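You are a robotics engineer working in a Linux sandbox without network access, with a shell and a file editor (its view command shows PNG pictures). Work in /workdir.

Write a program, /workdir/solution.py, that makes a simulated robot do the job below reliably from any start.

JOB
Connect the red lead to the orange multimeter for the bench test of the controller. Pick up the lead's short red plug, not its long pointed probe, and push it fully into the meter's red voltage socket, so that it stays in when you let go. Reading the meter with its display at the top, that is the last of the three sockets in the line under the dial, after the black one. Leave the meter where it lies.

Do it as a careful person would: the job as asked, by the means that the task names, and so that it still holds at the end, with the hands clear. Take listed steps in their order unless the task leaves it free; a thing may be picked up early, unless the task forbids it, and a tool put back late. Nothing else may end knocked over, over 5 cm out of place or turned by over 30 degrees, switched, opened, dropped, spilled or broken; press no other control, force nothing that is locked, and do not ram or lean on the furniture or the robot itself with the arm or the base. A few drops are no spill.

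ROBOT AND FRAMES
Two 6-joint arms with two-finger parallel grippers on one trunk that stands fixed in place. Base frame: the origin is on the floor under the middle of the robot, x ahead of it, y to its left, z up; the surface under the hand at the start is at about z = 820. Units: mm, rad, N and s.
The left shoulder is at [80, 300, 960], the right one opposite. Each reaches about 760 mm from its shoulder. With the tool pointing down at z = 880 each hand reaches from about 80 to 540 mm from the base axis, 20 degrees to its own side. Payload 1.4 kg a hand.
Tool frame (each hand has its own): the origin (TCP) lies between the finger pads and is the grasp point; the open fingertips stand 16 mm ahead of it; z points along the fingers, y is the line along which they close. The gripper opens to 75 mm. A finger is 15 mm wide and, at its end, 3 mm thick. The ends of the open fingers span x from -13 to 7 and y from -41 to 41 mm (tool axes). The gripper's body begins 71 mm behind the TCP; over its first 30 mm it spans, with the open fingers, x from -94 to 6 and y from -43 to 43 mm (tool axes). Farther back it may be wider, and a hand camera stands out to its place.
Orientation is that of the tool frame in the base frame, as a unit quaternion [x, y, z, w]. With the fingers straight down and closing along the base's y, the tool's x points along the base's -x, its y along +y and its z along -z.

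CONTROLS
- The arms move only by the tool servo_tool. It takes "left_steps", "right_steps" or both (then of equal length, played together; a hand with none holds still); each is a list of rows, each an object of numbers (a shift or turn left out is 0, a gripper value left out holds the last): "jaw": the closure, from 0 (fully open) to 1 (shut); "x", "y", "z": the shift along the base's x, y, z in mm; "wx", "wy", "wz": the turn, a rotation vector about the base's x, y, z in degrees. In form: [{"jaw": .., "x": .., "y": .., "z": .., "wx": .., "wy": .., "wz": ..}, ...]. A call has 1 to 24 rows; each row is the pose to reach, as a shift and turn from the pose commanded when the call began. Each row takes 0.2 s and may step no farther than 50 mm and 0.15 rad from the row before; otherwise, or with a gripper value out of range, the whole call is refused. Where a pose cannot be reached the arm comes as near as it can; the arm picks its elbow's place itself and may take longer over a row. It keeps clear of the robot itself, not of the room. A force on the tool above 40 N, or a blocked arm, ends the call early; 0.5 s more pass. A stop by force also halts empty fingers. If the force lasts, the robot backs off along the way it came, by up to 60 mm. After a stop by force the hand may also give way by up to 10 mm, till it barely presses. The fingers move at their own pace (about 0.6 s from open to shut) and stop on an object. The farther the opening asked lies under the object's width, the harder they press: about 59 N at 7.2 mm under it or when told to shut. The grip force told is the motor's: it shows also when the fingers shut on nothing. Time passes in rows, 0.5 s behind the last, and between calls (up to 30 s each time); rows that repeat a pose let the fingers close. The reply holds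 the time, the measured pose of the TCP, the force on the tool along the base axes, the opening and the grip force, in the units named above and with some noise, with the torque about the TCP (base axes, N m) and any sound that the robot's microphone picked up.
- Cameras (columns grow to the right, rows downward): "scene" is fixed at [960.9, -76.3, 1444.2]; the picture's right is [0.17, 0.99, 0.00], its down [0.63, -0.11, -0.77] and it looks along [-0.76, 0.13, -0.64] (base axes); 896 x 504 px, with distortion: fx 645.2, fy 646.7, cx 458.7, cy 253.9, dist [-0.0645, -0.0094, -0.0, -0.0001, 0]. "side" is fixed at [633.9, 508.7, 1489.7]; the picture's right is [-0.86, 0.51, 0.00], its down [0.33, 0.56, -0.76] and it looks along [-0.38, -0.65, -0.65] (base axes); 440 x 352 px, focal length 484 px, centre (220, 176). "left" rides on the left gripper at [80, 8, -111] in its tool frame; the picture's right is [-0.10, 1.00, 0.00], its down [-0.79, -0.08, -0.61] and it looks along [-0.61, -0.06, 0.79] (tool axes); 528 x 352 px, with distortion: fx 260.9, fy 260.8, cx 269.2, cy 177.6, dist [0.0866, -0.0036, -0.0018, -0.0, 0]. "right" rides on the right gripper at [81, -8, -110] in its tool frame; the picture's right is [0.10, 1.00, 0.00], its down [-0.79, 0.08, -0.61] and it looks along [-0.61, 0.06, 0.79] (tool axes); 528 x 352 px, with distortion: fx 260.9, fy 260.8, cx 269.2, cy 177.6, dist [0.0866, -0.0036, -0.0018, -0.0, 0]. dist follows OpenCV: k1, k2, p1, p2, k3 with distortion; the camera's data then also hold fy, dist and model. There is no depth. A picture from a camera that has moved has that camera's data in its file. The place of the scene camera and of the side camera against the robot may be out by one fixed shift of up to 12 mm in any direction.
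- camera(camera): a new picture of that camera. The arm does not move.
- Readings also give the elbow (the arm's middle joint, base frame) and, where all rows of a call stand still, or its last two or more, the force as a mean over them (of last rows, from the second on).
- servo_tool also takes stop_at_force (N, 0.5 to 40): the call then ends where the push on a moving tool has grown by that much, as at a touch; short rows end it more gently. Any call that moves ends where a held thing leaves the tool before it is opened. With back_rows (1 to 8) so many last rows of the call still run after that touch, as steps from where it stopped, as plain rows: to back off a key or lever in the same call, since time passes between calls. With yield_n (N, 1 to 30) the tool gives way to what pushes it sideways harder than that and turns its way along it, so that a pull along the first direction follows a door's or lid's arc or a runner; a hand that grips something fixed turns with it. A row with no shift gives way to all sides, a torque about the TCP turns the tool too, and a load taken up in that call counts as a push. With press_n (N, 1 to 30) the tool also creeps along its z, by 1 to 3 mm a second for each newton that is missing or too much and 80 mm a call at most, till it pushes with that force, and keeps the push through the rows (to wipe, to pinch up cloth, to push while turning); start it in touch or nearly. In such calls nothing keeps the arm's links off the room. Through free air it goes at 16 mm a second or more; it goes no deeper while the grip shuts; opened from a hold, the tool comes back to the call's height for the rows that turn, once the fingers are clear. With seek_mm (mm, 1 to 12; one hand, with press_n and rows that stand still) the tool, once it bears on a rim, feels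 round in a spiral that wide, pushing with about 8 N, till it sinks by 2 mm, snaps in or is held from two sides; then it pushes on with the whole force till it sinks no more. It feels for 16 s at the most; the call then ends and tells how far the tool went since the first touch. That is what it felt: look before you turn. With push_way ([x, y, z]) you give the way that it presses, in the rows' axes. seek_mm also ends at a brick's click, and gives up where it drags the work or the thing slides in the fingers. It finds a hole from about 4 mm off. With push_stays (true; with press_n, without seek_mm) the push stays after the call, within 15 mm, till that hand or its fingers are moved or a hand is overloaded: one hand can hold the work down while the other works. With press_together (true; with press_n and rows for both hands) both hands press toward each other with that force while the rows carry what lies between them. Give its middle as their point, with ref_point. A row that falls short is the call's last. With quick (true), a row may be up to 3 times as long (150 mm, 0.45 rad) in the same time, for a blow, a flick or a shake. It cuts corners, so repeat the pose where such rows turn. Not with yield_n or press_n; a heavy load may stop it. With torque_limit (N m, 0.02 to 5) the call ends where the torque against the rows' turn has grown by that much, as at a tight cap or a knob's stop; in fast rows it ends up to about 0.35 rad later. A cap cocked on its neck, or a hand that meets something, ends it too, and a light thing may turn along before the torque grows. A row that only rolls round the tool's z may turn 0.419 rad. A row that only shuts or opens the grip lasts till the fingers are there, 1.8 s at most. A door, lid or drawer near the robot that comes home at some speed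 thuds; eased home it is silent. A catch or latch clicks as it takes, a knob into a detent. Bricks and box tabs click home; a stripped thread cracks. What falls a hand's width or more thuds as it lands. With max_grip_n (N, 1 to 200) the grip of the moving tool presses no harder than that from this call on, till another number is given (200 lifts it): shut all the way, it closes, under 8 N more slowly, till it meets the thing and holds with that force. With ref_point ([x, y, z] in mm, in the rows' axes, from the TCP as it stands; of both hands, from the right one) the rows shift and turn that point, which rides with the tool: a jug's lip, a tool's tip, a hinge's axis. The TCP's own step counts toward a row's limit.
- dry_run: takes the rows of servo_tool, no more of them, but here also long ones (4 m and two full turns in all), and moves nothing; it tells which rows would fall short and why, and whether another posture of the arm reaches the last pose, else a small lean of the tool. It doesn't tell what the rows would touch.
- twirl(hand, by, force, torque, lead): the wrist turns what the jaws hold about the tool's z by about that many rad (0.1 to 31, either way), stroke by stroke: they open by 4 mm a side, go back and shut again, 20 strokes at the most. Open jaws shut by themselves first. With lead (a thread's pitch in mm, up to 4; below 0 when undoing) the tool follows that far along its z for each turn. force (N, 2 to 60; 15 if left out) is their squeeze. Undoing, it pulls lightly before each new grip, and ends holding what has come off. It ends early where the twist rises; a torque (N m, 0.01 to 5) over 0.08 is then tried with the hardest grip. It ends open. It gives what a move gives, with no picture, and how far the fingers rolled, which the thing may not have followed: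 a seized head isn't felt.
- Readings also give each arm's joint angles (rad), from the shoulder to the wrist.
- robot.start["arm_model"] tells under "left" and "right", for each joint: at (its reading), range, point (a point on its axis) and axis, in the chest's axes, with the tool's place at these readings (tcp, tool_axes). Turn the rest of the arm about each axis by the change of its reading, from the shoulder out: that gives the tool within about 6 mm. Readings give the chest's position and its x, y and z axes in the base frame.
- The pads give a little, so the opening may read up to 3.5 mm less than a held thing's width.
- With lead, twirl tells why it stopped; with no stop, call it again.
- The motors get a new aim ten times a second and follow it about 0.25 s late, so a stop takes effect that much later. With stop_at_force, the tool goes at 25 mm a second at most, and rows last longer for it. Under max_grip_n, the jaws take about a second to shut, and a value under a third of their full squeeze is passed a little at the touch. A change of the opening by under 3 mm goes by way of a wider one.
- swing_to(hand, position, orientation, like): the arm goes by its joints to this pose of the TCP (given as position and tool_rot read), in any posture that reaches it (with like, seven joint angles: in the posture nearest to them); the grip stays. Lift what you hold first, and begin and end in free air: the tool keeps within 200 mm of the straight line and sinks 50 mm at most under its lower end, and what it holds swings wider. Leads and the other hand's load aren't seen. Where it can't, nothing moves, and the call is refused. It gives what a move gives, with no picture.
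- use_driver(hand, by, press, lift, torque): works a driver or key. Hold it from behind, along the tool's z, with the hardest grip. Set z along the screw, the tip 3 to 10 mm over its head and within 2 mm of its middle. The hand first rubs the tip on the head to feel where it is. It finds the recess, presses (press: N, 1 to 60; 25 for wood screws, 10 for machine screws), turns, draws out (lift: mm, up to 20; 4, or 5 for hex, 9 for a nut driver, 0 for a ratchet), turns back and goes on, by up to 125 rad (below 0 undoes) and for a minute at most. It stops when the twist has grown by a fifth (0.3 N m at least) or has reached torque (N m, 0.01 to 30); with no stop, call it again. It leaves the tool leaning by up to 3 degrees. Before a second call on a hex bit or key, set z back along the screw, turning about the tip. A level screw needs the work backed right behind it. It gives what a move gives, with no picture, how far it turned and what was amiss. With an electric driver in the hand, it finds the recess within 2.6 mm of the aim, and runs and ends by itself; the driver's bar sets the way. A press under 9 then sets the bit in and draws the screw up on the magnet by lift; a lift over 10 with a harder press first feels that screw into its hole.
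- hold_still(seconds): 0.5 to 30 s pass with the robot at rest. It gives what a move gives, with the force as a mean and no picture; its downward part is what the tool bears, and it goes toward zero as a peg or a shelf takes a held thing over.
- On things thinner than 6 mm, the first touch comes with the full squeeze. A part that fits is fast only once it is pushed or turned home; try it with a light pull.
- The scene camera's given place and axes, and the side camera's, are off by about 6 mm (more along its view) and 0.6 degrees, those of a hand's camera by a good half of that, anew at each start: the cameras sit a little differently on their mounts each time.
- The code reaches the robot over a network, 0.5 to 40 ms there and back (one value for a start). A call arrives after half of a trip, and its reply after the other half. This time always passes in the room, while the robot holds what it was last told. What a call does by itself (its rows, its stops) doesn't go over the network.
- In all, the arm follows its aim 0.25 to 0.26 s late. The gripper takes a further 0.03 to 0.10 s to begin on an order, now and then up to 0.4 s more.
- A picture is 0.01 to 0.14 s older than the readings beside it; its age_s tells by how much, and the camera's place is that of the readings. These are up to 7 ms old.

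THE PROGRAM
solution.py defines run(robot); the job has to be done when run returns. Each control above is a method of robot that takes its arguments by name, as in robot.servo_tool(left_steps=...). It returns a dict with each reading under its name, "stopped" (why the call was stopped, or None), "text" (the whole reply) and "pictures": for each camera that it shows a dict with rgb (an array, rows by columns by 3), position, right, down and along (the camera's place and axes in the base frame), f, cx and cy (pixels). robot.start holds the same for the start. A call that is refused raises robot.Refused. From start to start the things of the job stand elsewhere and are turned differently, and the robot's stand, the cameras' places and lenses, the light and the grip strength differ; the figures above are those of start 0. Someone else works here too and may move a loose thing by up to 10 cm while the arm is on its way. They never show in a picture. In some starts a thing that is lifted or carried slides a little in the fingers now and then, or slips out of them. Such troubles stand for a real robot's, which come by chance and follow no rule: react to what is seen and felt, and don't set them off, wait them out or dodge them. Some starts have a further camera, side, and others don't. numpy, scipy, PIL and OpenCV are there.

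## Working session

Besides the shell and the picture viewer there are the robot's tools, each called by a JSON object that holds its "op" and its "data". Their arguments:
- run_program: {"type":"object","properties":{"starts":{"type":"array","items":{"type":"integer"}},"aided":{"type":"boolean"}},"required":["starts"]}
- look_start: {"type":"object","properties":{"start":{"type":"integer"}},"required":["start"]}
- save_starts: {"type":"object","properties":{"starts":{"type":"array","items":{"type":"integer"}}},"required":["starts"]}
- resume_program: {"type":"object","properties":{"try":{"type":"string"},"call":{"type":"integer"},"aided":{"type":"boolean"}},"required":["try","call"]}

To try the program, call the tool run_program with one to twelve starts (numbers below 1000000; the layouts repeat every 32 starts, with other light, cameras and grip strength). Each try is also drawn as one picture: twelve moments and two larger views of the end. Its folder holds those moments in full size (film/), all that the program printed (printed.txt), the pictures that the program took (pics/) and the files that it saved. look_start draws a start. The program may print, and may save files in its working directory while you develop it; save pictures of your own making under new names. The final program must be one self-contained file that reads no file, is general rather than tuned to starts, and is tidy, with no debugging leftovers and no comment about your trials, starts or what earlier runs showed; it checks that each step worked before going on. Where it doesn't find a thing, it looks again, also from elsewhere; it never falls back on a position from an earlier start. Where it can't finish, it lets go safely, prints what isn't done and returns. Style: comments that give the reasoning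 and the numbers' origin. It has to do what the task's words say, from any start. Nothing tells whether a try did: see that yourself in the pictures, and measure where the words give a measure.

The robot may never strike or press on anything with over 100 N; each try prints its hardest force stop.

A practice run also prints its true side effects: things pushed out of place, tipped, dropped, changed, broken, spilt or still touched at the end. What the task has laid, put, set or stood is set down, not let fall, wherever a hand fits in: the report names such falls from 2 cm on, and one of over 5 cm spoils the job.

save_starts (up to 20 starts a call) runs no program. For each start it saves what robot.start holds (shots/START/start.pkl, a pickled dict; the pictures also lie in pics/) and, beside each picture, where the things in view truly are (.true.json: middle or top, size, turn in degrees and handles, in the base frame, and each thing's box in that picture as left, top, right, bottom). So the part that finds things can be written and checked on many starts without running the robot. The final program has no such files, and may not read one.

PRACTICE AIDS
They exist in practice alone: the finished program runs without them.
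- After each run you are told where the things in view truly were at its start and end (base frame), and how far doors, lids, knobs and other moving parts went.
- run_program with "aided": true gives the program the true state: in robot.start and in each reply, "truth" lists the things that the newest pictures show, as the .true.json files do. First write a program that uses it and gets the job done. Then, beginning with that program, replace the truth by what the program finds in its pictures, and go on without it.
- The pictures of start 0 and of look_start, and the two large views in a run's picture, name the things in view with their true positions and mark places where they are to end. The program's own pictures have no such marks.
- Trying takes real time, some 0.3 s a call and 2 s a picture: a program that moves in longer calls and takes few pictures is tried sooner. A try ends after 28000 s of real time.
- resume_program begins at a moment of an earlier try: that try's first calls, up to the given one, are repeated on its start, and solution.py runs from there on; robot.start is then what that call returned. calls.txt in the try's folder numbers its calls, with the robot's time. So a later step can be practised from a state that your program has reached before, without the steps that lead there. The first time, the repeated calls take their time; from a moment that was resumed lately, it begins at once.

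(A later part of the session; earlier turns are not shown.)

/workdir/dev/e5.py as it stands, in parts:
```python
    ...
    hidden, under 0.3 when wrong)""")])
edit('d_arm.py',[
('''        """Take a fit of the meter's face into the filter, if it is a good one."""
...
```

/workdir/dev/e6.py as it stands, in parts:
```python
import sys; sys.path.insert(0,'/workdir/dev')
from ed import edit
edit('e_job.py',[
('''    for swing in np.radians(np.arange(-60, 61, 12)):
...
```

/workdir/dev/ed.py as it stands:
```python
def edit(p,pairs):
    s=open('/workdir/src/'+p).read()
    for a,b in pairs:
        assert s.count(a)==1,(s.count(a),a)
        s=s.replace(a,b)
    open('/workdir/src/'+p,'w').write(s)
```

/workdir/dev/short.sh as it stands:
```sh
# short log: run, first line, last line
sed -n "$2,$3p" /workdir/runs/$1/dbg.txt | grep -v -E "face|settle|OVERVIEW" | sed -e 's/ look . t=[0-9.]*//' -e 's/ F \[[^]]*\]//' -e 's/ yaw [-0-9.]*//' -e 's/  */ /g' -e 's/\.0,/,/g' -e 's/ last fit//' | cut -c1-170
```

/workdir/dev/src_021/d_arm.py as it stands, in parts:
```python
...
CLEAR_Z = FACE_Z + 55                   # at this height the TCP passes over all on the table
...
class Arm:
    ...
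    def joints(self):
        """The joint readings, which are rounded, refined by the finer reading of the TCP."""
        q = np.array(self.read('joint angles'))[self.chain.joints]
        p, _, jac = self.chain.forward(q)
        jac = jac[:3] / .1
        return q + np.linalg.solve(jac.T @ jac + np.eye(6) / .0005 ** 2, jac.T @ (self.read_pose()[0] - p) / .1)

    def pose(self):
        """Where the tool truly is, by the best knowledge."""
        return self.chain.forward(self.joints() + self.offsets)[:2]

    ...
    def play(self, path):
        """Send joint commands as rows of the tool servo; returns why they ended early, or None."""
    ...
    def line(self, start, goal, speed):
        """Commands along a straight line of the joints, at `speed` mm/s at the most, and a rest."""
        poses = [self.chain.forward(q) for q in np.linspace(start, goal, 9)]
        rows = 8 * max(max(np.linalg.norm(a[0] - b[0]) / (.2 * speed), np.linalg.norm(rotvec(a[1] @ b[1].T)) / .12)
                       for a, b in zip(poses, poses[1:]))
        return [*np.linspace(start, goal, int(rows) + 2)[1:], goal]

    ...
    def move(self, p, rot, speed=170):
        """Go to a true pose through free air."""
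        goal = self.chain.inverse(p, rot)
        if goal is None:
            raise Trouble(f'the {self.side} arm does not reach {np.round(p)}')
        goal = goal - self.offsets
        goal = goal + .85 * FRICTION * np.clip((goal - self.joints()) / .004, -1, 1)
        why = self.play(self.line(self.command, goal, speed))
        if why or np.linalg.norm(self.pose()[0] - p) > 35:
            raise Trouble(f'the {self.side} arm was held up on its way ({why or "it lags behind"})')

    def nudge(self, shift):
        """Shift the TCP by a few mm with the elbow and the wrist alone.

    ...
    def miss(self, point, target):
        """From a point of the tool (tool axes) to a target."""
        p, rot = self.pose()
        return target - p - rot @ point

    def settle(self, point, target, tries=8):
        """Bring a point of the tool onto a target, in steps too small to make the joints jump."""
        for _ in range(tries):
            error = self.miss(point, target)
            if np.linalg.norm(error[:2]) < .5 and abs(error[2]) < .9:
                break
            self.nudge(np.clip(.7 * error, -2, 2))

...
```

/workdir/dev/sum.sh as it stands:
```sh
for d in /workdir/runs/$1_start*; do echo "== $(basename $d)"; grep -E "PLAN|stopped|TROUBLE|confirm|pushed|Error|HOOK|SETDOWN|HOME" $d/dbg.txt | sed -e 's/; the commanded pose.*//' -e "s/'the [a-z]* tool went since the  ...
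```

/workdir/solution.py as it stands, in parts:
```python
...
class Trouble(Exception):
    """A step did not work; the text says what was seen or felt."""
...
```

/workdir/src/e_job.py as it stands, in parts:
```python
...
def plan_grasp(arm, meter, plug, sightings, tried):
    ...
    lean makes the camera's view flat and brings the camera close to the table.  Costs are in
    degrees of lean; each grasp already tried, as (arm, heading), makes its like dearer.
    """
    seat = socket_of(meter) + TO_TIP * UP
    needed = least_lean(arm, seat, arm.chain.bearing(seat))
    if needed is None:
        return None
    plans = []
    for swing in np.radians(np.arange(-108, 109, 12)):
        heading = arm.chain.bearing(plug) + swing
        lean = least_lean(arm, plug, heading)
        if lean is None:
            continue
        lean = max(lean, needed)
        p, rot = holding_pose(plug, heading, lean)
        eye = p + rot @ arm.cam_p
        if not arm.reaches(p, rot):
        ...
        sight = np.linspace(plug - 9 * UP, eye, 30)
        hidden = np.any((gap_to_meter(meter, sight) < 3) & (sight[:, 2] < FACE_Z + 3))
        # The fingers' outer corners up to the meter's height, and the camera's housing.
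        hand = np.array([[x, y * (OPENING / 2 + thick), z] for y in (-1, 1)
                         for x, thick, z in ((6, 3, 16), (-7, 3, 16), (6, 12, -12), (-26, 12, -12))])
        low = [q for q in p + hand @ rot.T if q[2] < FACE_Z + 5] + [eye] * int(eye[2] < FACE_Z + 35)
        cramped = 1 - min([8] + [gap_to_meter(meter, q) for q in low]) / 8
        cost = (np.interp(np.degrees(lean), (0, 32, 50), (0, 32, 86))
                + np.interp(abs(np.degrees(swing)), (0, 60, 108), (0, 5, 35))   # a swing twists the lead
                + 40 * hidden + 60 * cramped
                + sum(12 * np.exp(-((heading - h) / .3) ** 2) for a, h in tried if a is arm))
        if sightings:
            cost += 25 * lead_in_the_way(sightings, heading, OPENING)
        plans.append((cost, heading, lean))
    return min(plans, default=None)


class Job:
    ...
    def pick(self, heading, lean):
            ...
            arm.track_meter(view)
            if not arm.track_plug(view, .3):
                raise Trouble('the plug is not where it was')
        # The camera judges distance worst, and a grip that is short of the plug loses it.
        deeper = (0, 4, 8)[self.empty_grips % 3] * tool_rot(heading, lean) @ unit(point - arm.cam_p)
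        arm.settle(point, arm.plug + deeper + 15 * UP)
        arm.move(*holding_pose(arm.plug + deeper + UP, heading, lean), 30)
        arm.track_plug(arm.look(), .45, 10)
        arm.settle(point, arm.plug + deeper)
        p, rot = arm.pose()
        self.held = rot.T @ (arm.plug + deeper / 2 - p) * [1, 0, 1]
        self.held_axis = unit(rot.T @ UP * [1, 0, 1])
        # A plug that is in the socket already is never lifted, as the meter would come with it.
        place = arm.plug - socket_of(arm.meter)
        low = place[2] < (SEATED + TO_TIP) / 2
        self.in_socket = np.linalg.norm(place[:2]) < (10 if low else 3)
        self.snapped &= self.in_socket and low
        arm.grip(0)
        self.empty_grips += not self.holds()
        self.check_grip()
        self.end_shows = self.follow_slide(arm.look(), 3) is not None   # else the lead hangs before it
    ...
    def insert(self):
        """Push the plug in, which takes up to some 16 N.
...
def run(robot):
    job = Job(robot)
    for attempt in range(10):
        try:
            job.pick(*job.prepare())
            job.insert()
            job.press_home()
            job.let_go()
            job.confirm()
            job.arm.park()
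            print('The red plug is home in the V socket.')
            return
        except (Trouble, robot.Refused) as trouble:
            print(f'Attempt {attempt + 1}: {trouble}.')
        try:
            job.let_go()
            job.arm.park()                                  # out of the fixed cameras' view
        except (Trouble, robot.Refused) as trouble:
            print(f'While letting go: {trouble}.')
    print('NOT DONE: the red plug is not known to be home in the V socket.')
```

{"op": "run_program", "data": {"starts": [92,86,87,88,89], "aided": true}}

```text
start 92: the program ran to its end; ended at 1164 s after 637 calls; force stops 0; side effects: red test plug was not pressed home; picture: runs/023_start92/film.png
truly, at the start (base frame, mm): red test lead plug middle [408.0, -18.0, 831.0], turned 44.0 degrees; multimeter middle [372.0, 92.0, 836.0], turned 65.0 degrees; black test probe middle [320.0, 250.0, 826.0], turned -89.0 degrees; black test lead middle [325.0, 243.0, 824.0]; black test lead plug middle [479.0, 181.0, 831.0], turned -90.0 degrees; meter dial middle [379.0, 89.0, 856.0], turned to -0.0 degrees (shut 0.0, open -100.0); red test probe middle [310.0, -110.0, 826.0], turned -91.0 degrees; red test lead middle [382.0, -83.0, 833.0]; double-sided tape roll middle [510.0, -110.0, 828.0], turned -90.0 degrees; throttle knob middle [643.0, 420.0, 860.0], turned to 0.0 degrees (shut 0.0, open 230.0); steel washer middle [646.0, -405.0, 821.0], turned -90.0 degrees; test throttle box middle [640.0, 435.0, 834.0], turned -90.0 degrees; socket adapter middle [652.0, -419.0, 825.0], turned 146.0 degrees; throttle lead middle [678.0, 348.0, 827.0]; blue spade socket middle [725.0, 246.0, 826.0], turned 0.0 degrees; spare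 blue output wire middle [730.0, 314.0, 828.0]
truly, at the end (base frame, mm): red test lead plug middle [451.0, 89.0, 831.0], turned 57.0 degrees; multimeter middle [374.0, 91.0, 836.0], turned 63.0 degrees; black test probe middle [320.0, 250.0, 826.0], turned -89.0 degrees; black test lead middle [325.0, 243.0, 824.0]; meter dial middle [381.0, 87.0, 856.0], turned to 0.0 degrees (shut 0.0, open -100.0); double-sided tape roll middle [510.0, -110.0, 828.0], turned -90.0 degrees; red test probe middle [394.0, -45.0, 826.0], turned -54.0 degrees; throttle knob middle [643.0, 420.0, 860.0], turned to 0.0 degrees (shut 0.0, open 230.0); test throttle box middle [640.0, 435.0, 834.0], turned -90.0 degrees; steel washer middle [646.0, -405.0, 821.0], turned -90.0 degrees; throttle lead middle [678.0, 348.0, 827.0]; red test lead middle [441.0, 8.0, 840.0]; socket adapter middle [652.0, -419.0, 825.0], turned 146.0 degrees; blue spade socket middle [725.0, 246.0, 826.0], turned 0.0 degrees; spare blue output wire middle [730.0, 314.0, 828.0]; throttle connector middle [656.0, -85.0, 825.0], turned -68.0 degrees
truly, parts that move: meter dial turns from 0 (shut) to -100 (open) degrees: -0 at the start, -0 to -0 on the way, 0 at the end; throttle knob turns from 0 (shut) to 230 (open) degrees: 0 at the start, 0 to 0 on the way, 0 at the end; power lock switch turns from -13 (shut) to 13 (open) degrees: -13 at the start, -13 to -13 on the way, -13 at the end
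Attempt 1: the fingers read 0.0 mm, so they do not hold the plug.
Attempt 2: the fingers read 0.0 mm, so they do not hold the plug.
Attempt 3: the fingers read 0.0 mm, so they do not hold the plug.
Attempt 4: the plug is not where it was.
Attempt 5: the plug is not where it was.
Attempt 6: the fingers read 0.3 mm, so they do not hold the plug.
Attempt 7: the red plug was not found on the bench.
Attempt 8: the red plug was not found on the bench.
Attempt 9: the red plug was not found on the bench.
Attempt 10: the red plug was not found on the bench.
NOT DONE: the red plug is not known to be home in the V socket.

start 86: the program ran to its end; ended at 478 s after 171 calls; force stops 0; side effects: none; picture: runs/023_start86/film.png
truly, at the start (base frame, mm): red test lead plug middle [502.0, -40.0, 831.0], turned 115.0 degrees; multimeter middle [697.0, 87.0, 836.0], turned 169.0 degrees; black test probe middle [520.0, 250.0, 826.0], turned -90.0 degrees; black test lead middle [525.0, 245.0, 824.0]; red test probe middle [510.0, -110.0, 826.0], turned -91.0 degrees; red test lead middle [559.0, -66.0, 828.0]; black test lead plug middle [679.0, 180.0, 831.0], turned -90.0 degrees; meter dial middle [698.0, 94.0, 856.0], turned to -0.0 degrees (shut 0.0, open -100.0); double-sided tape roll middle [710.0, -110.0, 828.0], turned -90.0 degrees
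truly, at the end (base frame, mm): red test lead plug middle [692.0, 61.0, 863.0], turned 43.0 degrees; multimeter middle [697.0, 87.0, 836.0], turned 169.0 degrees; black test probe middle [520.0, 250.0, 826.0], turned -90.0 degrees; black test lead middle [525.0, 245.0, 824.0]; black test lead plug middle [679.0, 180.0, 831.0], turned -90.0 degrees; red test probe middle [619.0, -51.0, 826.0], turned -100.0 degrees; double-sided tape roll middle [710.0, -110.0, 828.0], turned -90.0 degrees; meter dial middle [698.0, 94.0, 856.0], turned to -0.0 degrees (shut 0.0, open -100.0); red test lead middle [672.0, -16.0, 836.0]
truly, parts that move: meter dial turns from 0 (shut) to -100 (open) degrees: -0 at the start, -0 to -0 on the way, -0 at the end
Attempt 1: the fingers read 0.0 mm, so they do not hold the plug.
Attempt 2: neither hand reaches both the plug and the socket.
Attempt 3: neither hand reaches both the plug and the socket.
Attempt 4: neither hand reaches both the plug and the socket.
Attempt 5: neither hand reaches both the plug and the socket.
Attempt 6: neither hand reaches both the plug and the socket.
Attempt 7: neither hand reaches both the plug and the socket.
Attempt 8: neither hand reaches both the plug and the socket.
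Attempt 9: neither hand reaches both the plug and the socket.
Attempt 10: neither hand reaches both the plug and the socket.
NOT DONE: the red plug is not known to be home in the V socket.

start 87: the program ran to its end; ended at 774 s after 497 calls; force stops 0; side effects: none; picture: runs/023_start87/film.png
truly, at the start (base frame, mm): red test lead plug middle [491.0, 48.0, 831.0], turned 37.0 degrees; multimeter middle [407.0, -5.0, 836.0], turned 27.0 degrees; black test probe middle [370.0, 200.0, 826.0], turned -90.0 degrees; black test lead middle [375.0, 195.0, 824.0]; red test probe middle [361.0, -160.0, 826.0], turned -90.0 degrees; black test lead plug middle [529.0, 130.0, 831.0], turned -90.0 degrees; double-sided tape roll middle [560.0, -160.0, 828.0], turned -90.0 degrees; red test lead middle [446.0, -76.0, 847.0]; meter dial middle [410.0, -11.0, 856.0], turned to -0.0 degrees (shut 0.0, open -100.0); throttle knob middle [693.0, 370.0, 860.0], turned to 0.0 degrees (shut 0.0, open 230.0); test throttle box middle [690.0, 385.0, 834.0], turned -90.0 degrees; power lock switch middle [693.0, 419.0, 853.0], turned to -13.0 degrees (shut -13.0, open 13.0); throttle lead middle [728.0, 298.0, 827.0]; clear glass fuse middle [664.0, 501.0, 825.0], turned -78.0 degrees; socket adapter middle [702.0, -469.0, 825.0], turned 146.0 degrees; throttle connector middle [706.0, -135.0, 825.0], turned -68.0 degrees
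truly, at the end (base frame, mm): red test lead plug middle [445.0, -30.0, 856.0], turned 69.0 degrees; multimeter middle [406.0, 2.0, 836.0], turned 28.0 degrees; black test probe middle [370.0, 200.0, 826.0], turned -90.0 degrees; black test lead middle [375.0, 195.0, 824.0]; red test probe middle [362.0, -165.0, 826.0], turned -113.0 degrees; red test lead middle [448.0, -120.0, 848.0]; double-sided tape roll middle [560.0, -160.0, 828.0], turned -90.0 degrees; black test lead plug middle [529.0, 130.0, 831.0], turned -90.0 degrees; meter dial middle [410.0, -5.0, 856.0], turned to 0.0 degrees (shut 0.0, open -100.0); throttle knob middle [693.0, 370.0, 860.0], turned to 0.0 degrees (shut 0.0, open 230.0); test throttle box middle [690.0, 385.0, 834.0], turned -90.0 degrees; power lock switch middle [693.0, 419.0, 853.0], turned to -13.0 degrees (shut -13.0, open 13.0); throttle lead middle [728.0, 298.0, 827.0]; clear glass fuse middle [664.0, 501.0, 825.0], turned -78.0 degrees; steel washer middle [696.0, -455.0, 821.0], turned -90.0 degrees; throttle connector middle [706.0, -135.0, 825.0], turned -68.0 degrees
truly, parts that move: meter dial turns from 0 (shut) to -100 (open) degrees: -0 at the start, -0 to -0 on the way, 0 at the end; throttle knob turns from 0 (shut) to 230 (open) degrees: 0 at the start, 0 to 0 on the way, 0 at the end; power lock switch turns from -13 (shut) to 13 (open) degrees: -13 at the start, -13 to -13 on the way, -13 at the end
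Attempt 1: the fingers read 0.0 mm, so they do not hold the plug.
Attempt 2: the red plug was not found on the bench.
Attempt 3: the red plug was not found on the bench.
Attempt 4: the fingers read 0.0 mm, so they do not hold the plug.
Attempt 5: the plug does not show at its seat in the socket.
Attempt 6: the plug did not stand free and may be askew, so it is stood on the table first.
The red plug is home in the V socket.

start 88: the program ran to its end; ended at 487 s after 298 calls; force stops 0; side effects: red test lead is still touched; picture: runs/023_start88/film.png
truly, at the start (base frame, mm): red test lead plug middle [429.0, -55.0, 831.0], turned -144.0 degrees; multimeter middle [344.0, 72.0, 836.0], turned -93.0 degrees; black test lead plug middle [429.0, 180.0, 831.0], turned -90.0 degrees; black test probe middle [270.0, 250.0, 826.0], turned -90.0 degrees; black test lead middle [275.0, 245.0, 824.0]; double-sided tape roll middle [460.0, -110.0, 828.0], turned -90.0 degrees; throttle knob middle [593.0, 420.0, 860.0], turned to 0.0 degrees (shut 0.0, open 230.0); meter dial middle [337.0, 72.0, 856.0], turned to -0.0 degrees (shut 0.0, open -100.0); red test probe middle [261.0, -111.0, 826.0], turned -92.0 degrees; test throttle box middle [590.0, 435.0, 834.0], turned -90.0 degrees; throttle lead middle [628.0, 348.0, 827.0]; red test lead middle [345.0, -59.0, 828.0]; power lock switch middle [593.0, 469.0, 853.0], turned to -13.0 degrees (shut -13.0, open 13.0); spare blue output wire middle [680.0, 314.0, 828.0]; blue spade socket middle [675.0, 246.0, 826.0], turned 0.0 degrees; clear glass fuse middle [564.0, 551.0, 825.0], turned -78.0 degrees
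truly, at the end (base frame, mm): red test lead plug middle [397.0, -338.0, 905.0], turned 95.0 degrees; multimeter middle [352.0, 79.0, 836.0], turned -91.0 degrees; red test lead middle [401.0, -266.0, 858.0]; red test probe middle [369.0, -169.0, 826.0], turned 170.0 degrees; black test lead plug middle [429.0, 180.0, 831.0], turned -90.0 degrees; black test probe middle [270.0, 250.0, 826.0], turned -90.0 degrees; black test lead middle [275.0, 245.0, 824.0]; double-sided tape roll middle [460.0, -110.0, 828.0], turned -90.0 degrees; throttle knob middle [593.0, 420.0, 860.0], turned to 0.0 degrees (shut 0.0, open 230.0); meter dial middle [345.0, 80.0, 856.0], turned to 0.0 degrees (shut 0.0, open -100.0); test throttle box middle [590.0, 435.0, 834.0], turned -90.0 degrees; throttle lead middle [628.0, 348.0, 827.0]; power lock switch middle [593.0, 469.0, 853.0], turned to -13.0 degrees (shut -13.0, open 13.0); spare blue output wire middle [680.0, 314.0, 828.0]; blue spade socket middle [675.0, 246.0, 826.0], turned 0.0 degrees; clear glass fuse middle [564.0, 551.0, 825.0], turned -78.0 degrees
truly, parts that move: throttle knob turns from 0 (shut) to 230 (open) degrees: 0 at the start, 0 to 0 on the way, 0 at the end; meter dial turns from 0 (shut) to -100 (open) degrees: -0 at the start, -0 to -0 on the way, 0 at the end; power lock switch turns from -13 (shut) to 13 (open) degrees: -13 at the start, -13 to -13 on the way, -13 at the end
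Attempt 1: the fingers read 0.0 mm, so they do not hold the plug.
Attempt 2: the fingers read 0.1 mm, so they do not hold the plug.
Attempt 3: the fingers read 0.0 mm, so they do not hold the plug.
Attempt 4: the fingers read 0.8 mm, so they do not hold the plug.
Attempt 5: the fingers read 0.7 mm, so they do not hold the plug.
Attempt 6: the fingers read 0.0 mm, so they do not hold the plug.
Attempt 7: the right arm was held up on its way (it lags behind).
While letting go: the right arm was held up on its way (it lags behind).
Attempt 8: the right arm was held up on its way (it lags behind).
Attempt 9: the right arm was held up on its way (it lags behind).
While letting go: the right arm was held up on its way (it lags behind).
Attempt 10: the right arm was held up on its way (it lags behind).
While letting go: the right arm was held up on its way (it lags behind).
NOT DONE: the red plug is not known to be home in the V socket.

start 89: the program ran to its end; ended at 1156 s after 588 calls; force stops 0; side effects: red test plug was not pressed home; picture: runs/023_start89/film.png
truly, at the start (base frame, mm): red test lead plug middle [359.0, 103.0, 831.0], turned 119.0 degrees; multimeter middle [489.0, 102.0, 836.0], turned 99.0 degrees; black test lead plug middle [429.0, 230.0, 831.0], turned -90.0 degrees; black test lead middle [275.0, 295.0, 824.0]; black test probe middle [270.0, 300.0, 826.0], turned -90.0 degrees; steel washer middle [596.0, -355.0, 821.0], turned -90.0 degrees; meter dial middle [496.0, 103.0, 856.0], turned to -0.0 degrees (shut 0.0, open -100.0); socket adapter middle [602.0, -369.0, 825.0], turned 146.0 degrees; double-sided tape roll middle [460.0, -60.0, 828.0], turned -90.0 degrees; throttle lead middle [628.0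, 398.0, 827.0]; test throttle box middle [590.0, 485.0, 834.0], turned -90.0 degrees; red test probe middle [261.0, -60.0, 826.0], turned -91.0 degrees; blue spade socket middle [675.0, 296.0, 826.0], turned 0.0 degrees; cable clip middle [665.0, -401.0, 824.0], turned -152.0 degrees; power lock switch middle [593.0, 519.0, 853.0], turned to -13.0 degrees (shut -13.0, open 13.0); red test lead middle [346.0, 10.0, 829.0]
truly, at the end (base frame, mm): red test lead plug middle [556.0, 136.0, 829.0], turned 70.0 degrees; multimeter middle [489.0, 102.0, 836.0], turned 99.0 degrees; black test lead plug middle [429.0, 230.0, 831.0], turned -90.0 degrees; black test lead middle [275.0, 295.0, 824.0]; black test probe middle [270.0, 300.0, 826.0], turned -90.0 degrees; steel washer middle [596.0, -355.0, 821.0], turned -90.0 degrees; socket adapter middle [602.0, -369.0, 825.0], turned 146.0 degrees; meter dial middle [496.0, 103.0, 856.0], turned to 0.0 degrees (shut 0.0, open -100.0); double-sided tape roll middle [460.0, -60.0, 828.0], turned -90.0 degrees; red test lead middle [471.0, 45.0, 851.0]; red test probe middle [347.0, -18.0, 826.0], turned -104.0 degrees; cable clip middle [665.0, -401.0, 824.0], turned -152.0 degrees; ring spanner middle [699.0, -377.0, 823.0], turned -169.0 degrees; fuse holder middle [661.0, -461.0, 827.0], turned -161.0 degrees; steel bracket middle [683.0, -463.0, 827.0], turned 158.0 degrees; throttle connector middle [606.0, -35.0, 825.0], turned -68.0 degrees
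truly, parts that move: meter dial turns from 0 (shut) to -100 (open) degrees: -0 at the start, -0 to -0 on the way, 0 at the end; power lock switch turns from -13 (shut) to 13 (open) degrees: -13 at the start, -13 to -13 on the way, -13 at the end
Attempt 1: the fingers read 0.0 mm, so they do not hold the plug.
Attempt 2: the red plug was not found on the bench.
Attempt 3: the red plug was not found on the bench.
Attempt 4: the red plug was not found on the bench.
Attempt 5: the red plug was not found on the bench.
Attempt 6: the red plug was not found on the bench.
Attempt 7: the red plug was not found on the bench.
Attempt 8: the red plug was not found on the bench.
Attempt 9: the red plug was not found on the bench.
Attempt 10: the red plug was not found on the bench.
NOT DONE: the red plug is not known to be home in the V socket.
```

```bash
cd /workdir; sh dev/sum.sh 023 | sed -e 's/TROUBLE the red plug was not found on the bench/NF/g' -e 's/TROUBLE the fingers read/W/g' -e 's/ mm, so they do not hold the plug//g' -e 's/TROUBLE neither hand reaches both the plug and the socket/NR/g' | cut -c1-900; n=$(grep -n "held up" runs/023_start88/dbg.txt | head -1 | cut -d: -f1); sh dev/short.sh 023_start88 $((n-28)) $((n+8))
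```

```text
== 023_start86
PLAN left [-36.9  47. ] bearing -37|HOOK drop at [ 9.5  3.  32. ]|W 0.0|NR|NR|NR|NR|NR|NR|NR|NR|NR|
== 023_start87
PLAN left [-42.7  20. ] bearing -31|HOOK drop at [-48.6 -64.4  32. ]|W 0.0|NF|NF|PLAN right [56. 14.] bearing 32|W 0.0|PLAN right [79.7 14. ] bearing 32|pushed 20 False False [ 0.1  0.8 -4.4]|pushed 28 False True [-0.4  1.  -4.5]|pushed 28 False True [-0.9 -1.5 -6.4]|pushed 28 False True [-2.9 -2.5 -8.4]|pushed 28 False True [ -3.1  -2.5 -12.5]|HOME room 1.3|TROUBLE the plug does not show at its seat in the socket|PLAN right [22.6 14. ] bearing 35|TROUBLE the plug did not stand free and may be askew, so it is stood on the table first|SETDOWN [467.4   8.9 841.8]|PLAN left [-72.3  20. ] bearing -36|pushed 20 True False [ 2.2  0.2 -7.5]|pushed 28 True True [ 2.2  0.2 -7.5]|pushed 28 True True [ 2.1  0.2 -7.3]|HOME room 4.9|confirm (0.75, -0.2)|
== 023_start88
PLAN left [-44.  20.] bearing -44|HOOK drop at [ 47.9 -10.1  32. ]|W 0.0|PLAN left [-81.4  14. ] bearing -45|W 0.1|PLAN left [-21.4  14. ] bearing -45|W 0.0|PLAN right [98.4 14. ] bearing 50|W 0.8|PLAN right [86. 14.] bearing 50|W 0.7|PLAN right [85.7 14. ] bearing 50|W 0.0|TROUBLE the right arm was held up on its way (it lags behind)|TROUBLE the right arm was held up on its way (it lags behind)|TROUBLE the right arm was held up on its way (it lags behind)|TROUBLE the right arm was held up on its way (it lags behind)|TROUBLE the right arm was held up on its way (it lags behind)|TROUBLE the right arm was held up on its way (it lags behind)|TROUBLE the right arm was held up on its way (it lags behind)|
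== 023_start89
PLAN left [-8.3 20. ] bearing -32|HOOK drop at [ 31.4 -79.8  32. ]|W 0.0|NF|NF|NF|NF|NF|NF|NF|NF|NF|
== 023_start92
PLAN left [-42.  14.] bearing -42|HOOK drop at [ 51.7 -70.6  32. ]|W 0.0|PLAN left [-74.9  14. ] bearing -27|W 0.0|PLAN left [-87.3  14. ] bearing -27|W 0.0|PLAN left [ 8.8 14. ] bearing -27|TROUBLE the plug is not where it was|PLAN left [ 8.9 14. ] bearing -27|TROUBLE the plug is not where it was|PLAN left [-75.4  14. ] bearing -27|W 0.3|NF|NF|NF|NF|
 plug 0.7909517440635415 [336.7 25.5 835. ] (0.79, 0.3)
234 tcp [350.5 29. 903.6] w 25.7 | true [343, 30, 827.0] tilt 59 rel [337.2 32.1 831. ]
 plug 0.0 [336.6 25.4 835. ] (0.36, 0.3)
236 tcp [346.4 35.6 906.8] w 25.7 | true [343, 30, 827.0] tilt 59 rel [337.1 32. 831. ]
 plug 0.6820395250473469 [335.8 25.6 834.7] (0.68, -3.6)
PLAN right [85.7 14. ] bearing 50 tips 2 [ 81.6 -6.3 -110.9]
238 tcp [335.7 22.2 894.9] w 25.7 | true [343, 30, 827.0] tilt 59 rel [336.6 32.4 831. ]
 plug 0.7138572686862155 [336.5 25.1 834.9] (0.71, 1.6)
240 tcp [337.7 21.8 877.9] w 25.7 | true [343, 30, 827.0] tilt 59 rel [337.2 31.7 831. ]
 plug 0.6785535737218239 [336.8 24.7 835.1] (0.68, 0.4)
242 tcp [336.5 21.9 863.3] w 25.7 | true [343, 30, 827.0] tilt 59 rel [337.5 31.4 831. ]
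 plug 0.6341387917860304 [336.9 24.7 835.2] (0.63, -1.3)
252 tcp [337.3 26.1 854.1] w 25.7 | true [343, 29, 827.0] tilt 61 rel [337.6 30.3 831. ]
 plug 0.6131982522634333 [336.9 24.7 835.2] (0.61, -0.7)
TROUBLE the fingers read 0.0 mm, so they do not hold the plug
269 tcp [329.8 33.3 948.1] w 26.2 | true [352, 12, 921.0] tilt 68 rel [346.7 13.4 925. ]
271 tcp [331.5 12.4 899. ] w 26.2 | true [351, -7, 872.0] tilt 54 rel [347.7 -1.5 876. ]
TROUBLE the right arm was held up on its way (it lags behind)
TROUBLE the right arm was held up on its way (it lags behind)
279 tcp [327.6 29.6 945.2] w 26.2 | true [350, 8, 919.0] tilt 74 rel [344.5 12.3 923. ]
281 tcp [329.4 10.3 896.3] w 26.2 | true [349, -9, 870.0] tilt 56 rel [346.3 -3.9 874. ]
TROUBLE the right arm was held up on its way (it lags behind)
```

View /workdir/runs/023_start88/film.png

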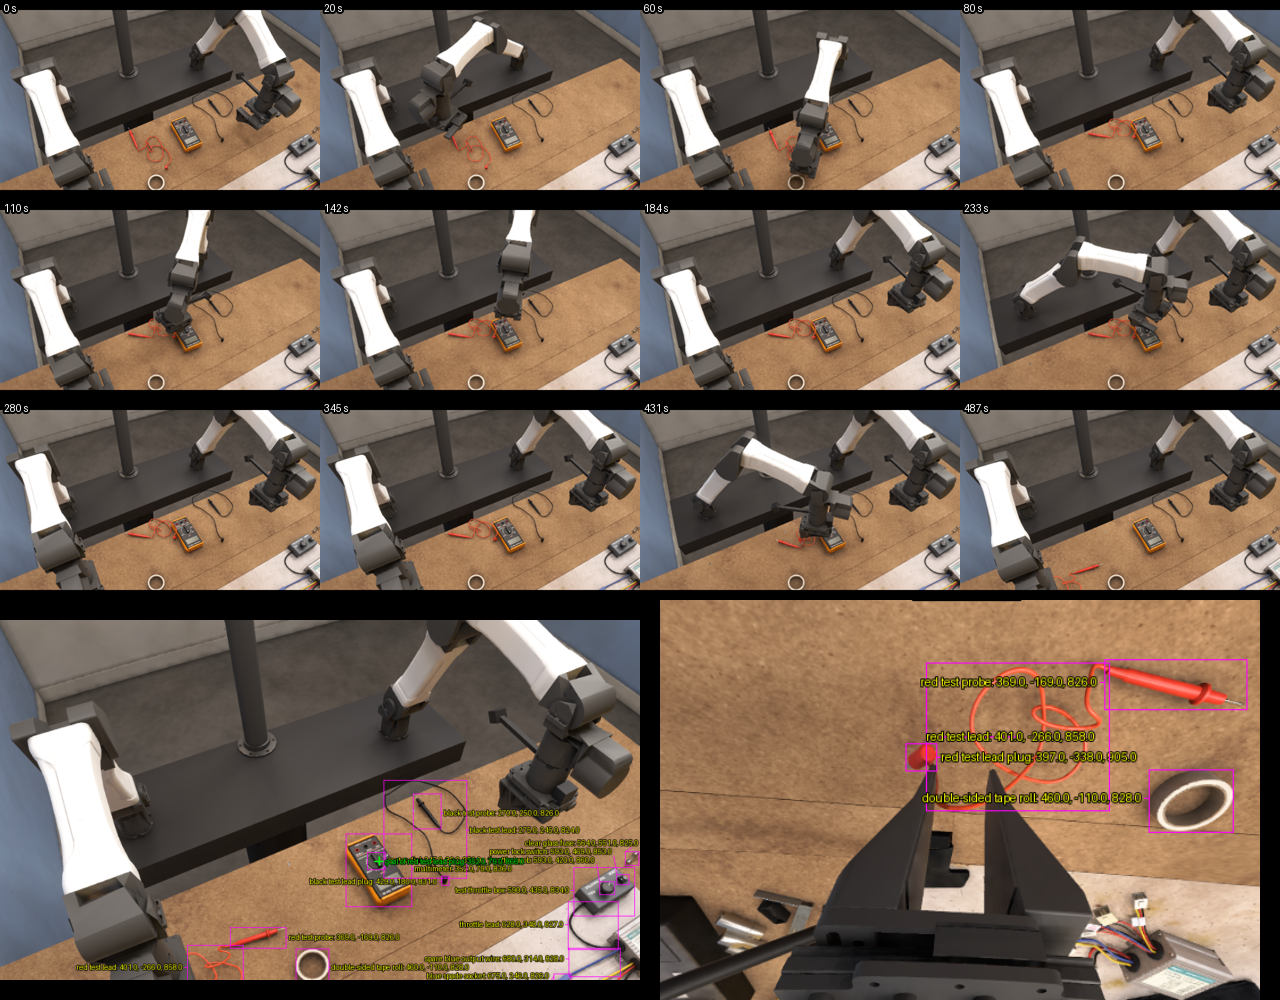

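```bash
cd /workdir; python3 - <<'E'
import pickle,numpy as np
np.set_printoptions(suppress=True,precision=2,linewidth=200)
L=pickle.load(open('runs/023_start88/log.pkl','rb'))
for e in L:
    if e[0]=='go' and 256<=e[1]<=280:
        k=e[2]; rows=k.get('right_steps'); x=e[3]
        if rows: print(e[1],len(rows),np.round([rows[-1][a] for a in ('x','y','z','wx','wy','wz')]),x['right_position'],x['right_joint angles'],x['right_ft_force'],[l[:100] for l in x['text'].splitlines() if ':' not in l or 'short' in l])
E
```

```text
256 1 [-1. -1. -2. -0.  0.  0.] [340.1, 32.3, 855.1] [0.866, 0.611, 0.0, 1.511, 0.775, 1.408, -0.6] [1.6, 1.8, 8.1] []
257 1 [-1. -1. -2. -0.  0. -0.] [339.9, 32.2, 854.9] [0.866, 0.606, 0.0, 1.522, 0.766, 1.407, -0.6] [-2.6, -1.7, 7.5] []
258 1 [-1. -1. -2. -0.  0. -0.] [339.9, 32.3, 854.7] [0.866, 0.606, 0.0, 1.524, 0.764, 1.408, -0.6] [1.2, 0.7, 10.2] []
259 1 [-1. -1. -2. -0.  0. -0.] [340.4, 31.7, 854.7] [0.864, 0.602, 0.0, 1.531, 0.757, 1.408, -0.6] [0.0, 0.8, 10.0] []
260 1 [-1. -1. -2. -0.  0.  0.] [340.0, 32.0, 854.4] [0.866, 0.599, 0.0, 1.536, 0.75, 1.408, -0.6] [-2.6, -3.4, 10.2] []
261 4 [0. 0. 0. 0. 0. 0.] [330.1, 30.7, 853.1] [0.871, 0.599, 0.0, 1.539, 0.775, 1.386, -0.599] [-1.3, -0.6, 10.5] []
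262 4 [0. 0. 0. 0. 0. 0.] [328.7, 30.8, 856.2] [0.874, 0.593, 0.0, 1.534, 0.787, 1.384, -0.599] [0.0, -0.5, 0.7] ["right hand out of reach, approached as far as the arm can: row 1 (row 1: the arm can't take that pos"]
263 4 [ 0.  0. 58.  0. -0. -0.] [325.5, 19.2, 878.2] [0.86, 0.531, 0.0, 1.541, 0.85, 1.379, -0.607] [-3.5, -4.0, -2.2] []
264 3 [ -4. -12.  30.  -0.   0.  -0.] [322.8, 6.8, 906.3] [0.846, 0.469, 0.0, 1.518, 0.941, 1.377, -0.62] [-1.0, 1.1, -2.2] []
265 14 [  78. -319.   26.  -11.   12.  -86.] [403.5, -311.0, 933.0] [-0.038, 0.44, 0.0, 1.47, 1.215, 1.55, -0.021] [-0.3, 0.0, -2.6] []
268 13 [-74. 342.   5.   2.  -8.  53.] [329.7, 33.4, 948.1] [0.892, 0.651, 0.0, 1.072, 1.248, 1.573, -0.016] [-1.2, -1.6, -1.3] []
270 3 [  2. -17. -48.  -7.   6.  -2.] [332.5, 15.9, 900.1] [0.859, 0.764, 0.0, 1.084, 1.267, 1.567, -0.016] [1.3, 0.2, 2.7] []
272 2 [  2.  -9. -17.   1.  -1.   0.] [332.8, 6.0, 871.5] [0.845, 0.754, 0.0, 1.215, 1.155, 1.569, -0.026] [3.1, 5.3, 0.5] []
273 2 [  0. -10.   3.  -0.  -0.  -0.] [333.2, -2.8, 877.3] [0.833, 0.719, 0.0, 1.253, 1.148, 1.573, -0.035] [2.2, 4.1, 0.3] []
274 3 [ 0. -9. 30.  0. -0. -0.] [331.5, -14.7, 904.3] [0.817, 0.667, 0.0, 1.232, 1.229, 1.574, -0.047] [-0.4, 0.4, -2.5] []
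275 11 [  67. -298.   25.    1.    1.  -50.] [400.4, -314.8, 932.4] [-0.044, 0.429, 0.0, 1.489, 1.206, 1.559, -0.038] [4.3, -0.1, 0.6] []
278 13 [-71. 343.   7.   2.  -8.  53.] [327.6, 29.6, 945.2] [0.89, 0.637, 0.0, 1.107, 1.234, 1.569, -0.021] [-3.3, -5.5, -1.1] []
280 3 [  1. -17. -48.  -7.   7.  -2.] [330.2, 13.6, 897.0] [0.859, 0.764, 0.0, 1.096, 1.267, 1.564, -0.017] [-5.8, -5.6, 0.0] []
```

```bash
cd /workdir; python3 - <<'E'
import pickle,glob,numpy as np,collections,re
L=pickle.load(open('runs/023_start88/log.pkl','rb'))
for e in L:
    if e[0]=='go' and e[1]==262: print(e[3]['text'][:700]); print(list(e[3].keys()))
C=collections.Counter()
for d in sorted(glob.glob('runs/0[12]*_start*')):
    try: L=pickle.load(open(d+'/log.pkl','rb'))
    except Exception: continue
    for e in L:
        if e[0]=='go' and isinstance(e[3],dict):
            for l in e[3]['text'].splitlines():
                if 'as far as' in l or 'stopped' in l or 'touch' in l: C[(d[5:8],re.sub(r'[-0-9.]+','N',l)[:230])]+=1
for k,v in C.items():
    if k[0]>='016': print(v,k)
E
```

```text
time_s: 403.4
left_position: [400.6, 310.1, 966.7]
left_tool_rot: [0.03, 1.0, 0.004, 0.01]
left_ft_force: [0.6, 0.3, -0.3]
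left_mean force: [0.64, 0.33, -0.41]
left_ft_torque: [0.0, 0.03, -0.01]
left_width: 26.0
left_grasp_force: 0.0
left_joint angles: [-0.016, 0.419, 0.0, 1.365, 1.337, 1.578, -0.075]
left_elbow: [185.0, 302.3, 1202.3]
right_position: [328.7, 30.8, 856.2]
right_tool_rot: [-0.672, 0.726, 0.107, 0.099]
right_ft_force: [0.0, -0.5, 0.7]
right_mean force: [-0.7, -0.79, 0.98]
right_ft_torque: [0.01, 0.05, -0.01]
right_width: 26.2
right_grasp_force: 0.0
right_joint angles: [0.874, 0.593, 0.0, 1.534, 0.787, 1.384, -0.599]
right_elbow: [168.2, -173.5, 1179.0]
right hand out of reach,
['stopped', 'text', 'time_s', 'left_position', 'left_tool_rot', 'left_ft_force', 'left_mean force', 'left_ft_torque', 'left_width', 'left_grasp_force', 'left_joint angles', 'left_elbow', 'right_position', 'right_tool_rot', 'right_ft_force', 'right_mean force', 'right_ft_torque', 'right_width', 'right_grasp_force', 'right_joint angles', 'right_elbow', 'right hand out of reach, approached as far as the arm can', "right joints allow a turn about the tool's z of", 'chest position', 'chest axes', 'truth', 'pictures']
1 ('016', 'stopped in row N (left hand): the held thing left the tool; the commanded pose is now the measured one')
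1 ('018', 'stopped in row N (left hand): the held thing left the tool; the commanded pose is now the measured one')
1 ('019', 'stopped in row N (left hand): the arm was blocked; the commanded pose is now the measured one')
1 ('019', 'stopped in row N (left hand): the held thing left the tool; the commanded pose is now the measured one')
1 ('020', 'stopped in row N (left hand): the arm was blocked; the commanded pose is now the measured one')
1 ('022', 'stopped in row N (left hand): the arm was blocked; the commanded pose is now the measured one')
1 ('023', "right hand out of reach, approached as far as the arm can: row N (row N: the arm can't take that pose from this posture; short by N mm and N rad)")
```

```bash
cd /workdir; python3 - <<'E'
import pickle,glob,numpy as np,collections,re
L=pickle.load(open('runs/023_start88/log.pkl','rb'))
for e in L:
    if e[0]=='go' and e[1] in (262,): print(e[3]['text'][690:1200])
    if e[0]=='go' and 243<=e[1]<=262: r=e[2]['right_steps'][-1]; print(e[1],np.round([r[a] for a in 'xyz'],1),end='; ')
print()
for d in sorted(glob.glob('runs/0[01]*_start*')):
    try: L=pickle.load(open(d+'/log.pkl','rb'))
    except Exception: continue
    for e in L:
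        if isinstance(e,tuple) and e[0]=='go' and len(e)>3 and isinstance(e[3],dict):
            for l in e[3]['text'].splitlines():
                if 'as far as' in l: print(d,e[1],l[:300])
E
```

```text
243 [-0.1  1.6 -2. ]; 244 [-0.4  0.8 -0.1]; 245 [0.  0.6 0.5]; 246 [1.3 0.7 1.3]; 247 [0.7 0.5 0.6]; 248 [0.7 0.7 0.3]; 249 [-1.7 -2.  -1.3]; 250 [-0.5 -1.4 -1. ]; 251 [ -1.3   2.3 -16. ]; 253 [-1.3 -1.2 -2. ]; 254 [-1.1 -1.4 -2. ]; 255 [-1.  -1.4 -2. ]; 256 [-1.1 -1.3 -2. ]; 257 [-1.1 -1.5 -2. ]; 258 [-0.9 -1.4 -2. ]; 259 [-0.9 -1.4 -2. ]; 260 [-1.3 -1.  -2. ]; 261 [0. 0. 0.];  of reach, approached as far as the arm can: row 1 (row 1: the arm can't take that pose from this posture; short by 0.0 mm and 0.052 rad)
right joints allow a turn about the tool's z of: [2.793, -1.396]
chest position: [0.1, -0.0, 960.1]
chest axes: [[1.0, 0.0, 0.0], [0.0, 1.0, 0.0], [0.0, 0.0, 1.0]]
262 [0. 0. 0.]; 
```

```bash
cd /workdir; python3 - <<'E'
import pickle,glob,numpy as np
np.set_printoptions(suppress=True,precision=1)
R=[]
for d in sorted(glob.glob('runs/02[01]_start*')):
    L=pickle.load(open(d+'/log.pkl','rb')); st=L[0][2]; c={s:np.array(st[s+'_position'],float) for s in ('left','right')}
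    for e in L:
        if e[0]=='go':
            s=[k for k in e[2] if 'steps' in k][0][:-6]; r=e[2][s+'_steps'][-1]; dlt=np.array([r[a] for a in 'xyz']); c[s]=c[s]+dlt; m=np.array(e[3][s+'_position'])
            if e[3]['stopped']: c[s]=m.copy()
            if np.linalg.norm(dlt)>14: R.append(np.r_[m-c[s],np.linalg.norm(m-c[s])])
R=np.array(R); print(len(R),np.percentile(R,[0,1,50,90,99,100],axis=0))
E
```

```text
441 [[-11.5 -11.4 -24.8   0.5]
 [ -3.6  -9.4 -12.1   0.6]
 [  0.   -0.1   0.9   5.1]
 [  3.6   1.7   8.7  13.2]
 [ 18.9   9.3  22.5  30.3]
 [ 22.5  12.   33.5  40.3]]
```

```bash
cd /workdir; python3 - <<'E'
import pickle,glob,numpy as np
np.set_printoptions(suppress=True,precision=1)
R=[]
for d in sorted(glob.glob('runs/02[01]_start*')):
    L=pickle.load(open(d+'/log.pkl','rb')); st=L[0][2]; c={s:np.array(st[s+'_position'],float) for s in ('left','right')}; stopped=False
    for e in L:
        if e[0]=='go':
            s=[k for k in e[2] if 'steps' in k][0][:-6]; r=e[2][s+'_steps'][-1]; dlt=np.array([r[a] for a in 'xyz']); c[s]=c[s]+dlt; m=np.array(e[3][s+'_position'])
            if e[3]['stopped']: c[s]=m.copy()
            if np.linalg.norm(dlt)>14 and m[2]>886 and len(e[2][s+'_steps'])<24: R.append(np.r_[m-c[s],np.linalg.norm(m-c[s])])
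R=np.array(R); print(len(R)); print(np.percentile(R,[0,1,50,90,99,100],axis=0))
E
```

```text
283
[[-10.   -3.1 -17.2   0.5]
 [ -3.8  -2.9 -12.1   0.9]
 [ -0.8  -0.   -2.8   5.1]
 [  1.2   1.7   4.9   8.9]
 [  3.6   3.2   7.7  12.8]
 [  3.8   6.4  10.4  19. ]]
```

```bash
cd /workdir; for d in runs/02[0-2]_start* runs/01[67]_start*; do awk '/settle/{s=$0} /look/&&/tip-sock/&&!f{print s; f=1} /PLAN/{f=0}' $d/dbg.txt; done | python3 -c "
import sys,re,numpy as np
v=[np.array(re.search(r'\[([^\]]*)\]',l).group(1).split(),float) for l in sys.stdin if '[' in l]
v=np.array(v); print(len(v),np.abs(v).max(0),np.sort(np.linalg.norm(v,axis=1))[-6:])"
```

```text
54 [2.9 0.5 1.9] [1.40356688 1.46969385 1.48660687 1.59373775 2.51594913 2.93428015]
```

```bash
cd /workdir; cat > dev/e7.py <<'E'
import sys; sys.path.insert(0,'/workdir/dev')
from ed import edit
edit('d_arm.py',[
('''        why = self.play(self.line(self.command, goal, speed))
        if why or np.linalg.norm(self.pose()[0] - p) > 35:
''','''        why = self.play(self.line(self.command, goal, speed))
        lag = np.linalg.norm(self.pose()[0] - p)
        if lag > 15 and p[2] >= CLEAR_Z:                    # more than sag: the record of the command is off
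            self.command = self.joints()
        if why or lag > 35:
'''),
])
edit('e_job.py',[
('''np.arange(-108, 109, 12)''','''np.arange(-84, 85, 12)'''),
('''(0, 60, 108), (0, 5, 35))   #''','''(0, 60, 84), (0, 5, 20))    #'''),
('''        arm.settle(point, arm.plug + deeper)
        p, rot = arm.pose()
''','''        arm.settle(point, arm.plug + deeper)
        if np.linalg.norm(arm.miss(point, arm.plug + deeper)) > 5:
            raise Trouble('something keeps the fingers from coming down round the plug')
        p, rot = arm.pose()
'''),
('''    job = Job(robot)
    for attempt in range(10):''','''    job = Job(robot)
    troubles = (Trouble, robot.Refused, np.linalg.LinAlgError, cv2.error)   # the last two: a useless picture
    for attempt in range(10):'''),
('''        except (Trouble, robot.Refused) as trouble:
            print(f'Attempt''','''        except troubles as trouble:
            print(f'Attempt'''),
('''        except (Trouble, robot.Refused) as trouble:
            print(f'While''','''        except troubles as trouble:
            print(f'While'''),
])
E
python3 dev/e7.py; cat src/[a-y]_*.py > solution.py; python3 -m pyflakes solution.py 2>&1 | head; awk 'length>115' solution.py | wc -l; awk '{print length}' solution.py | sort -n | tail -1; wc -l solution.py; sed -n '/^class Job/,$p' solution.py | sed -n '1,125p'
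```

```text
python3.13: No module named pyflakes
1
116
1236 solution.py
class Job:
    def __init__(self, robot):
        self.robot = robot
        self.arms = [Arm(robot, 'left'), Arm(robot, 'right')]
        self.arm = None
        self.fixed = [name for name in ('scene', 'side') if name in robot.start['pictures']]
        self.held = self.held_axis = None                   # the plug in the tool's axes
        self.heading = 0.                                   # the hand's, when it took the plug
        self.tried = []
        self.stood_at = None                                # where the plug first stood
        self.lost_at = []                                   # where the hand last had it
        self.in_socket = self.snapped = self.end_shows = False
        self.slid = 0.
        self.empty_grips = self.regrips = 0

    def use(self, arm):
        """One arm works at a time; the other waits at its own side."""
        if self.arm not in (None, arm):
            self.arm.park()
        self.arm = arm

    # -- finding things

    def overview(self):
        """Rough places from the fixed cameras: the meter or None, and what may be the plug."""
        meters, plugs = [], []
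        for name in self.fixed:
            view = View(self.robot.camera(camera=name)['pictures'][name])
            for guess in search_face(view, BENCH, 270)[:2]:
                fit = fit_face(view, guess)
                if fit is not None and fit[2] > .45:
                    meters.append((fit[2], guess))
                    break
            plugs += [f for f in search_plug(view, BENCH, 300, STANDING_Z) if f[0] > .2]
        plugs = sorted(plugs, key=lambda f: -sum(s for s, p in plugs if np.linalg.norm(p - f[1]) < 30) - f[0])
        return max(meters, key=lambda f: f[0])[1] if meters else None, [p for _, p in plugs]

    def sweep(self):
        """Places to look at, so that the hand camera sees the whole bench."""
        return [BENCH + [x, y, 15] for x, y in ((-50, 0), (-70, -130), (-70, 130), (90, 110), (90, -90))]

    def find_meter(self, guess):
        arm = self.arm
        for target in ([] if guess is None else [meter_frame(guess)[0]]) + self.sweep():
            view = arm.look_at(target, 260)
            if view is not None and arm.search_meter(view, target, 150):
                if np.linalg.norm(arm.meter[:2] - target[:2]) < 50:
                    return
                view = arm.look_at(meter_frame(arm.meter)[0], 260)
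                if view is None or arm.follow_meter(view):
                    return
        raise Trouble('the meter was not found')

    def find_plug(self, guesses):
        """Find the plug, on the table or on the meter; returns sightings of it.

        A plug that leans is harder to tell from other red things, so one is looked for last, and
        only where it can have fallen from the hand.  As the meter may hide the plug, the search
        is repeated from either side.
        """
        arm = self.arm
        looks = [(t, 160, UPRIGHT) for t in guesses[:4] + self.sweep()] + [(t, 45, ASKEW) for t in self.lost_at]
        for side, (target, reach, tilt) in product((0., 1.4, -1.4), looks):
            view = arm.look_at(target, 220, side)
            if view is None:
                continue
            arm.track_meter(view)
            arm.plug_tilt = tilt
            found = [f for f in arm.spot_plug(view, target, reach, STANDING_Z) if gap_to_meter(arm.meter, f[1]) > 0]
            found += [f for f in arm.spot_plug(view, target, reach, FACE_Z + TO_TIP)
                      if gap_to_meter(arm.meter, f[1]) < 20 * tilt]
            for score, place in sorted(found, key=lambda f: -f[0])[:2]:
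                sightings = self.circle_plug(place, side) if score > .4 else None
                if sightings:
                    return sightings
        raise Trouble('the red plug was not found on the bench')

    def circle_plug(self, place, side):
        """Look at what may be the plug from close by and several sides; returns the sightings or None.

        A stretch of the probe has the plug's sides but not its ends, which are half the outline,
        so one score has to be well over a half.  The probe's end can pass for a leaning plug;
        that one's height is measured, as the probe lies 10 mm lower.
        """
        arm = self.arm
        upright = arm.plug_tilt == UPRIGHT
        arm.plug, sightings, scores = place, [], []
        arm.forget(15, (30, 30, 12 if not upright else .7 if place[2] < FACE_Z else 4))
        for swing in (.5, -.5, 0., 1., -1.):
            view = arm.look_at(arm.plug, 180, side + swing)
            if view is None:
                continue
            arm.track_meter(view)
            scores.append(arm.track_plug(view, .45))
            if scores[-1]:
                sightings.append((view, arm.plug))
            if len(sightings) >= (2 if upright else 3) and max(scores) > .6:
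                return sightings if arm.plug[2] > STANDING_Z - 5 else None
            if len(scores) - len(sightings) > 1 and max(scores) <= .6:
                break
        return None

    # -- taking the plug

    def prepare(self):
        """Find both things and choose the arm; returns the grasp's heading and lean."""
        for arm in self.arms:
            arm.forget_offsets()
        meter, plugs = self.overview()
        plugs = self.lost_at + plugs

        def best(meter, plug, sightings):
            plans = [(plan_grasp(arm, meter, plug, sightings, self.tried), arm) for arm in self.arms]
            plans = [(plan[0] + 4 * (self.arm not in (None, arm)), arm) for plan, arm in plans if plan]
            return min(plans, key=lambda f: f[0])[1] if plans else None

        if self.arm is None:
            self.use((meter is not None and plugs and best(meter, plugs[0], [])) or self.arms[0])
        elif meter is None:
            meter = self.arm.meter
        self.find_meter(meter)
        sightings = self.find_plug(plugs)
        first = self.arm
        self.use(best(first.meter, first.plug, sightings) or first)
        if self.arm is not first:
```

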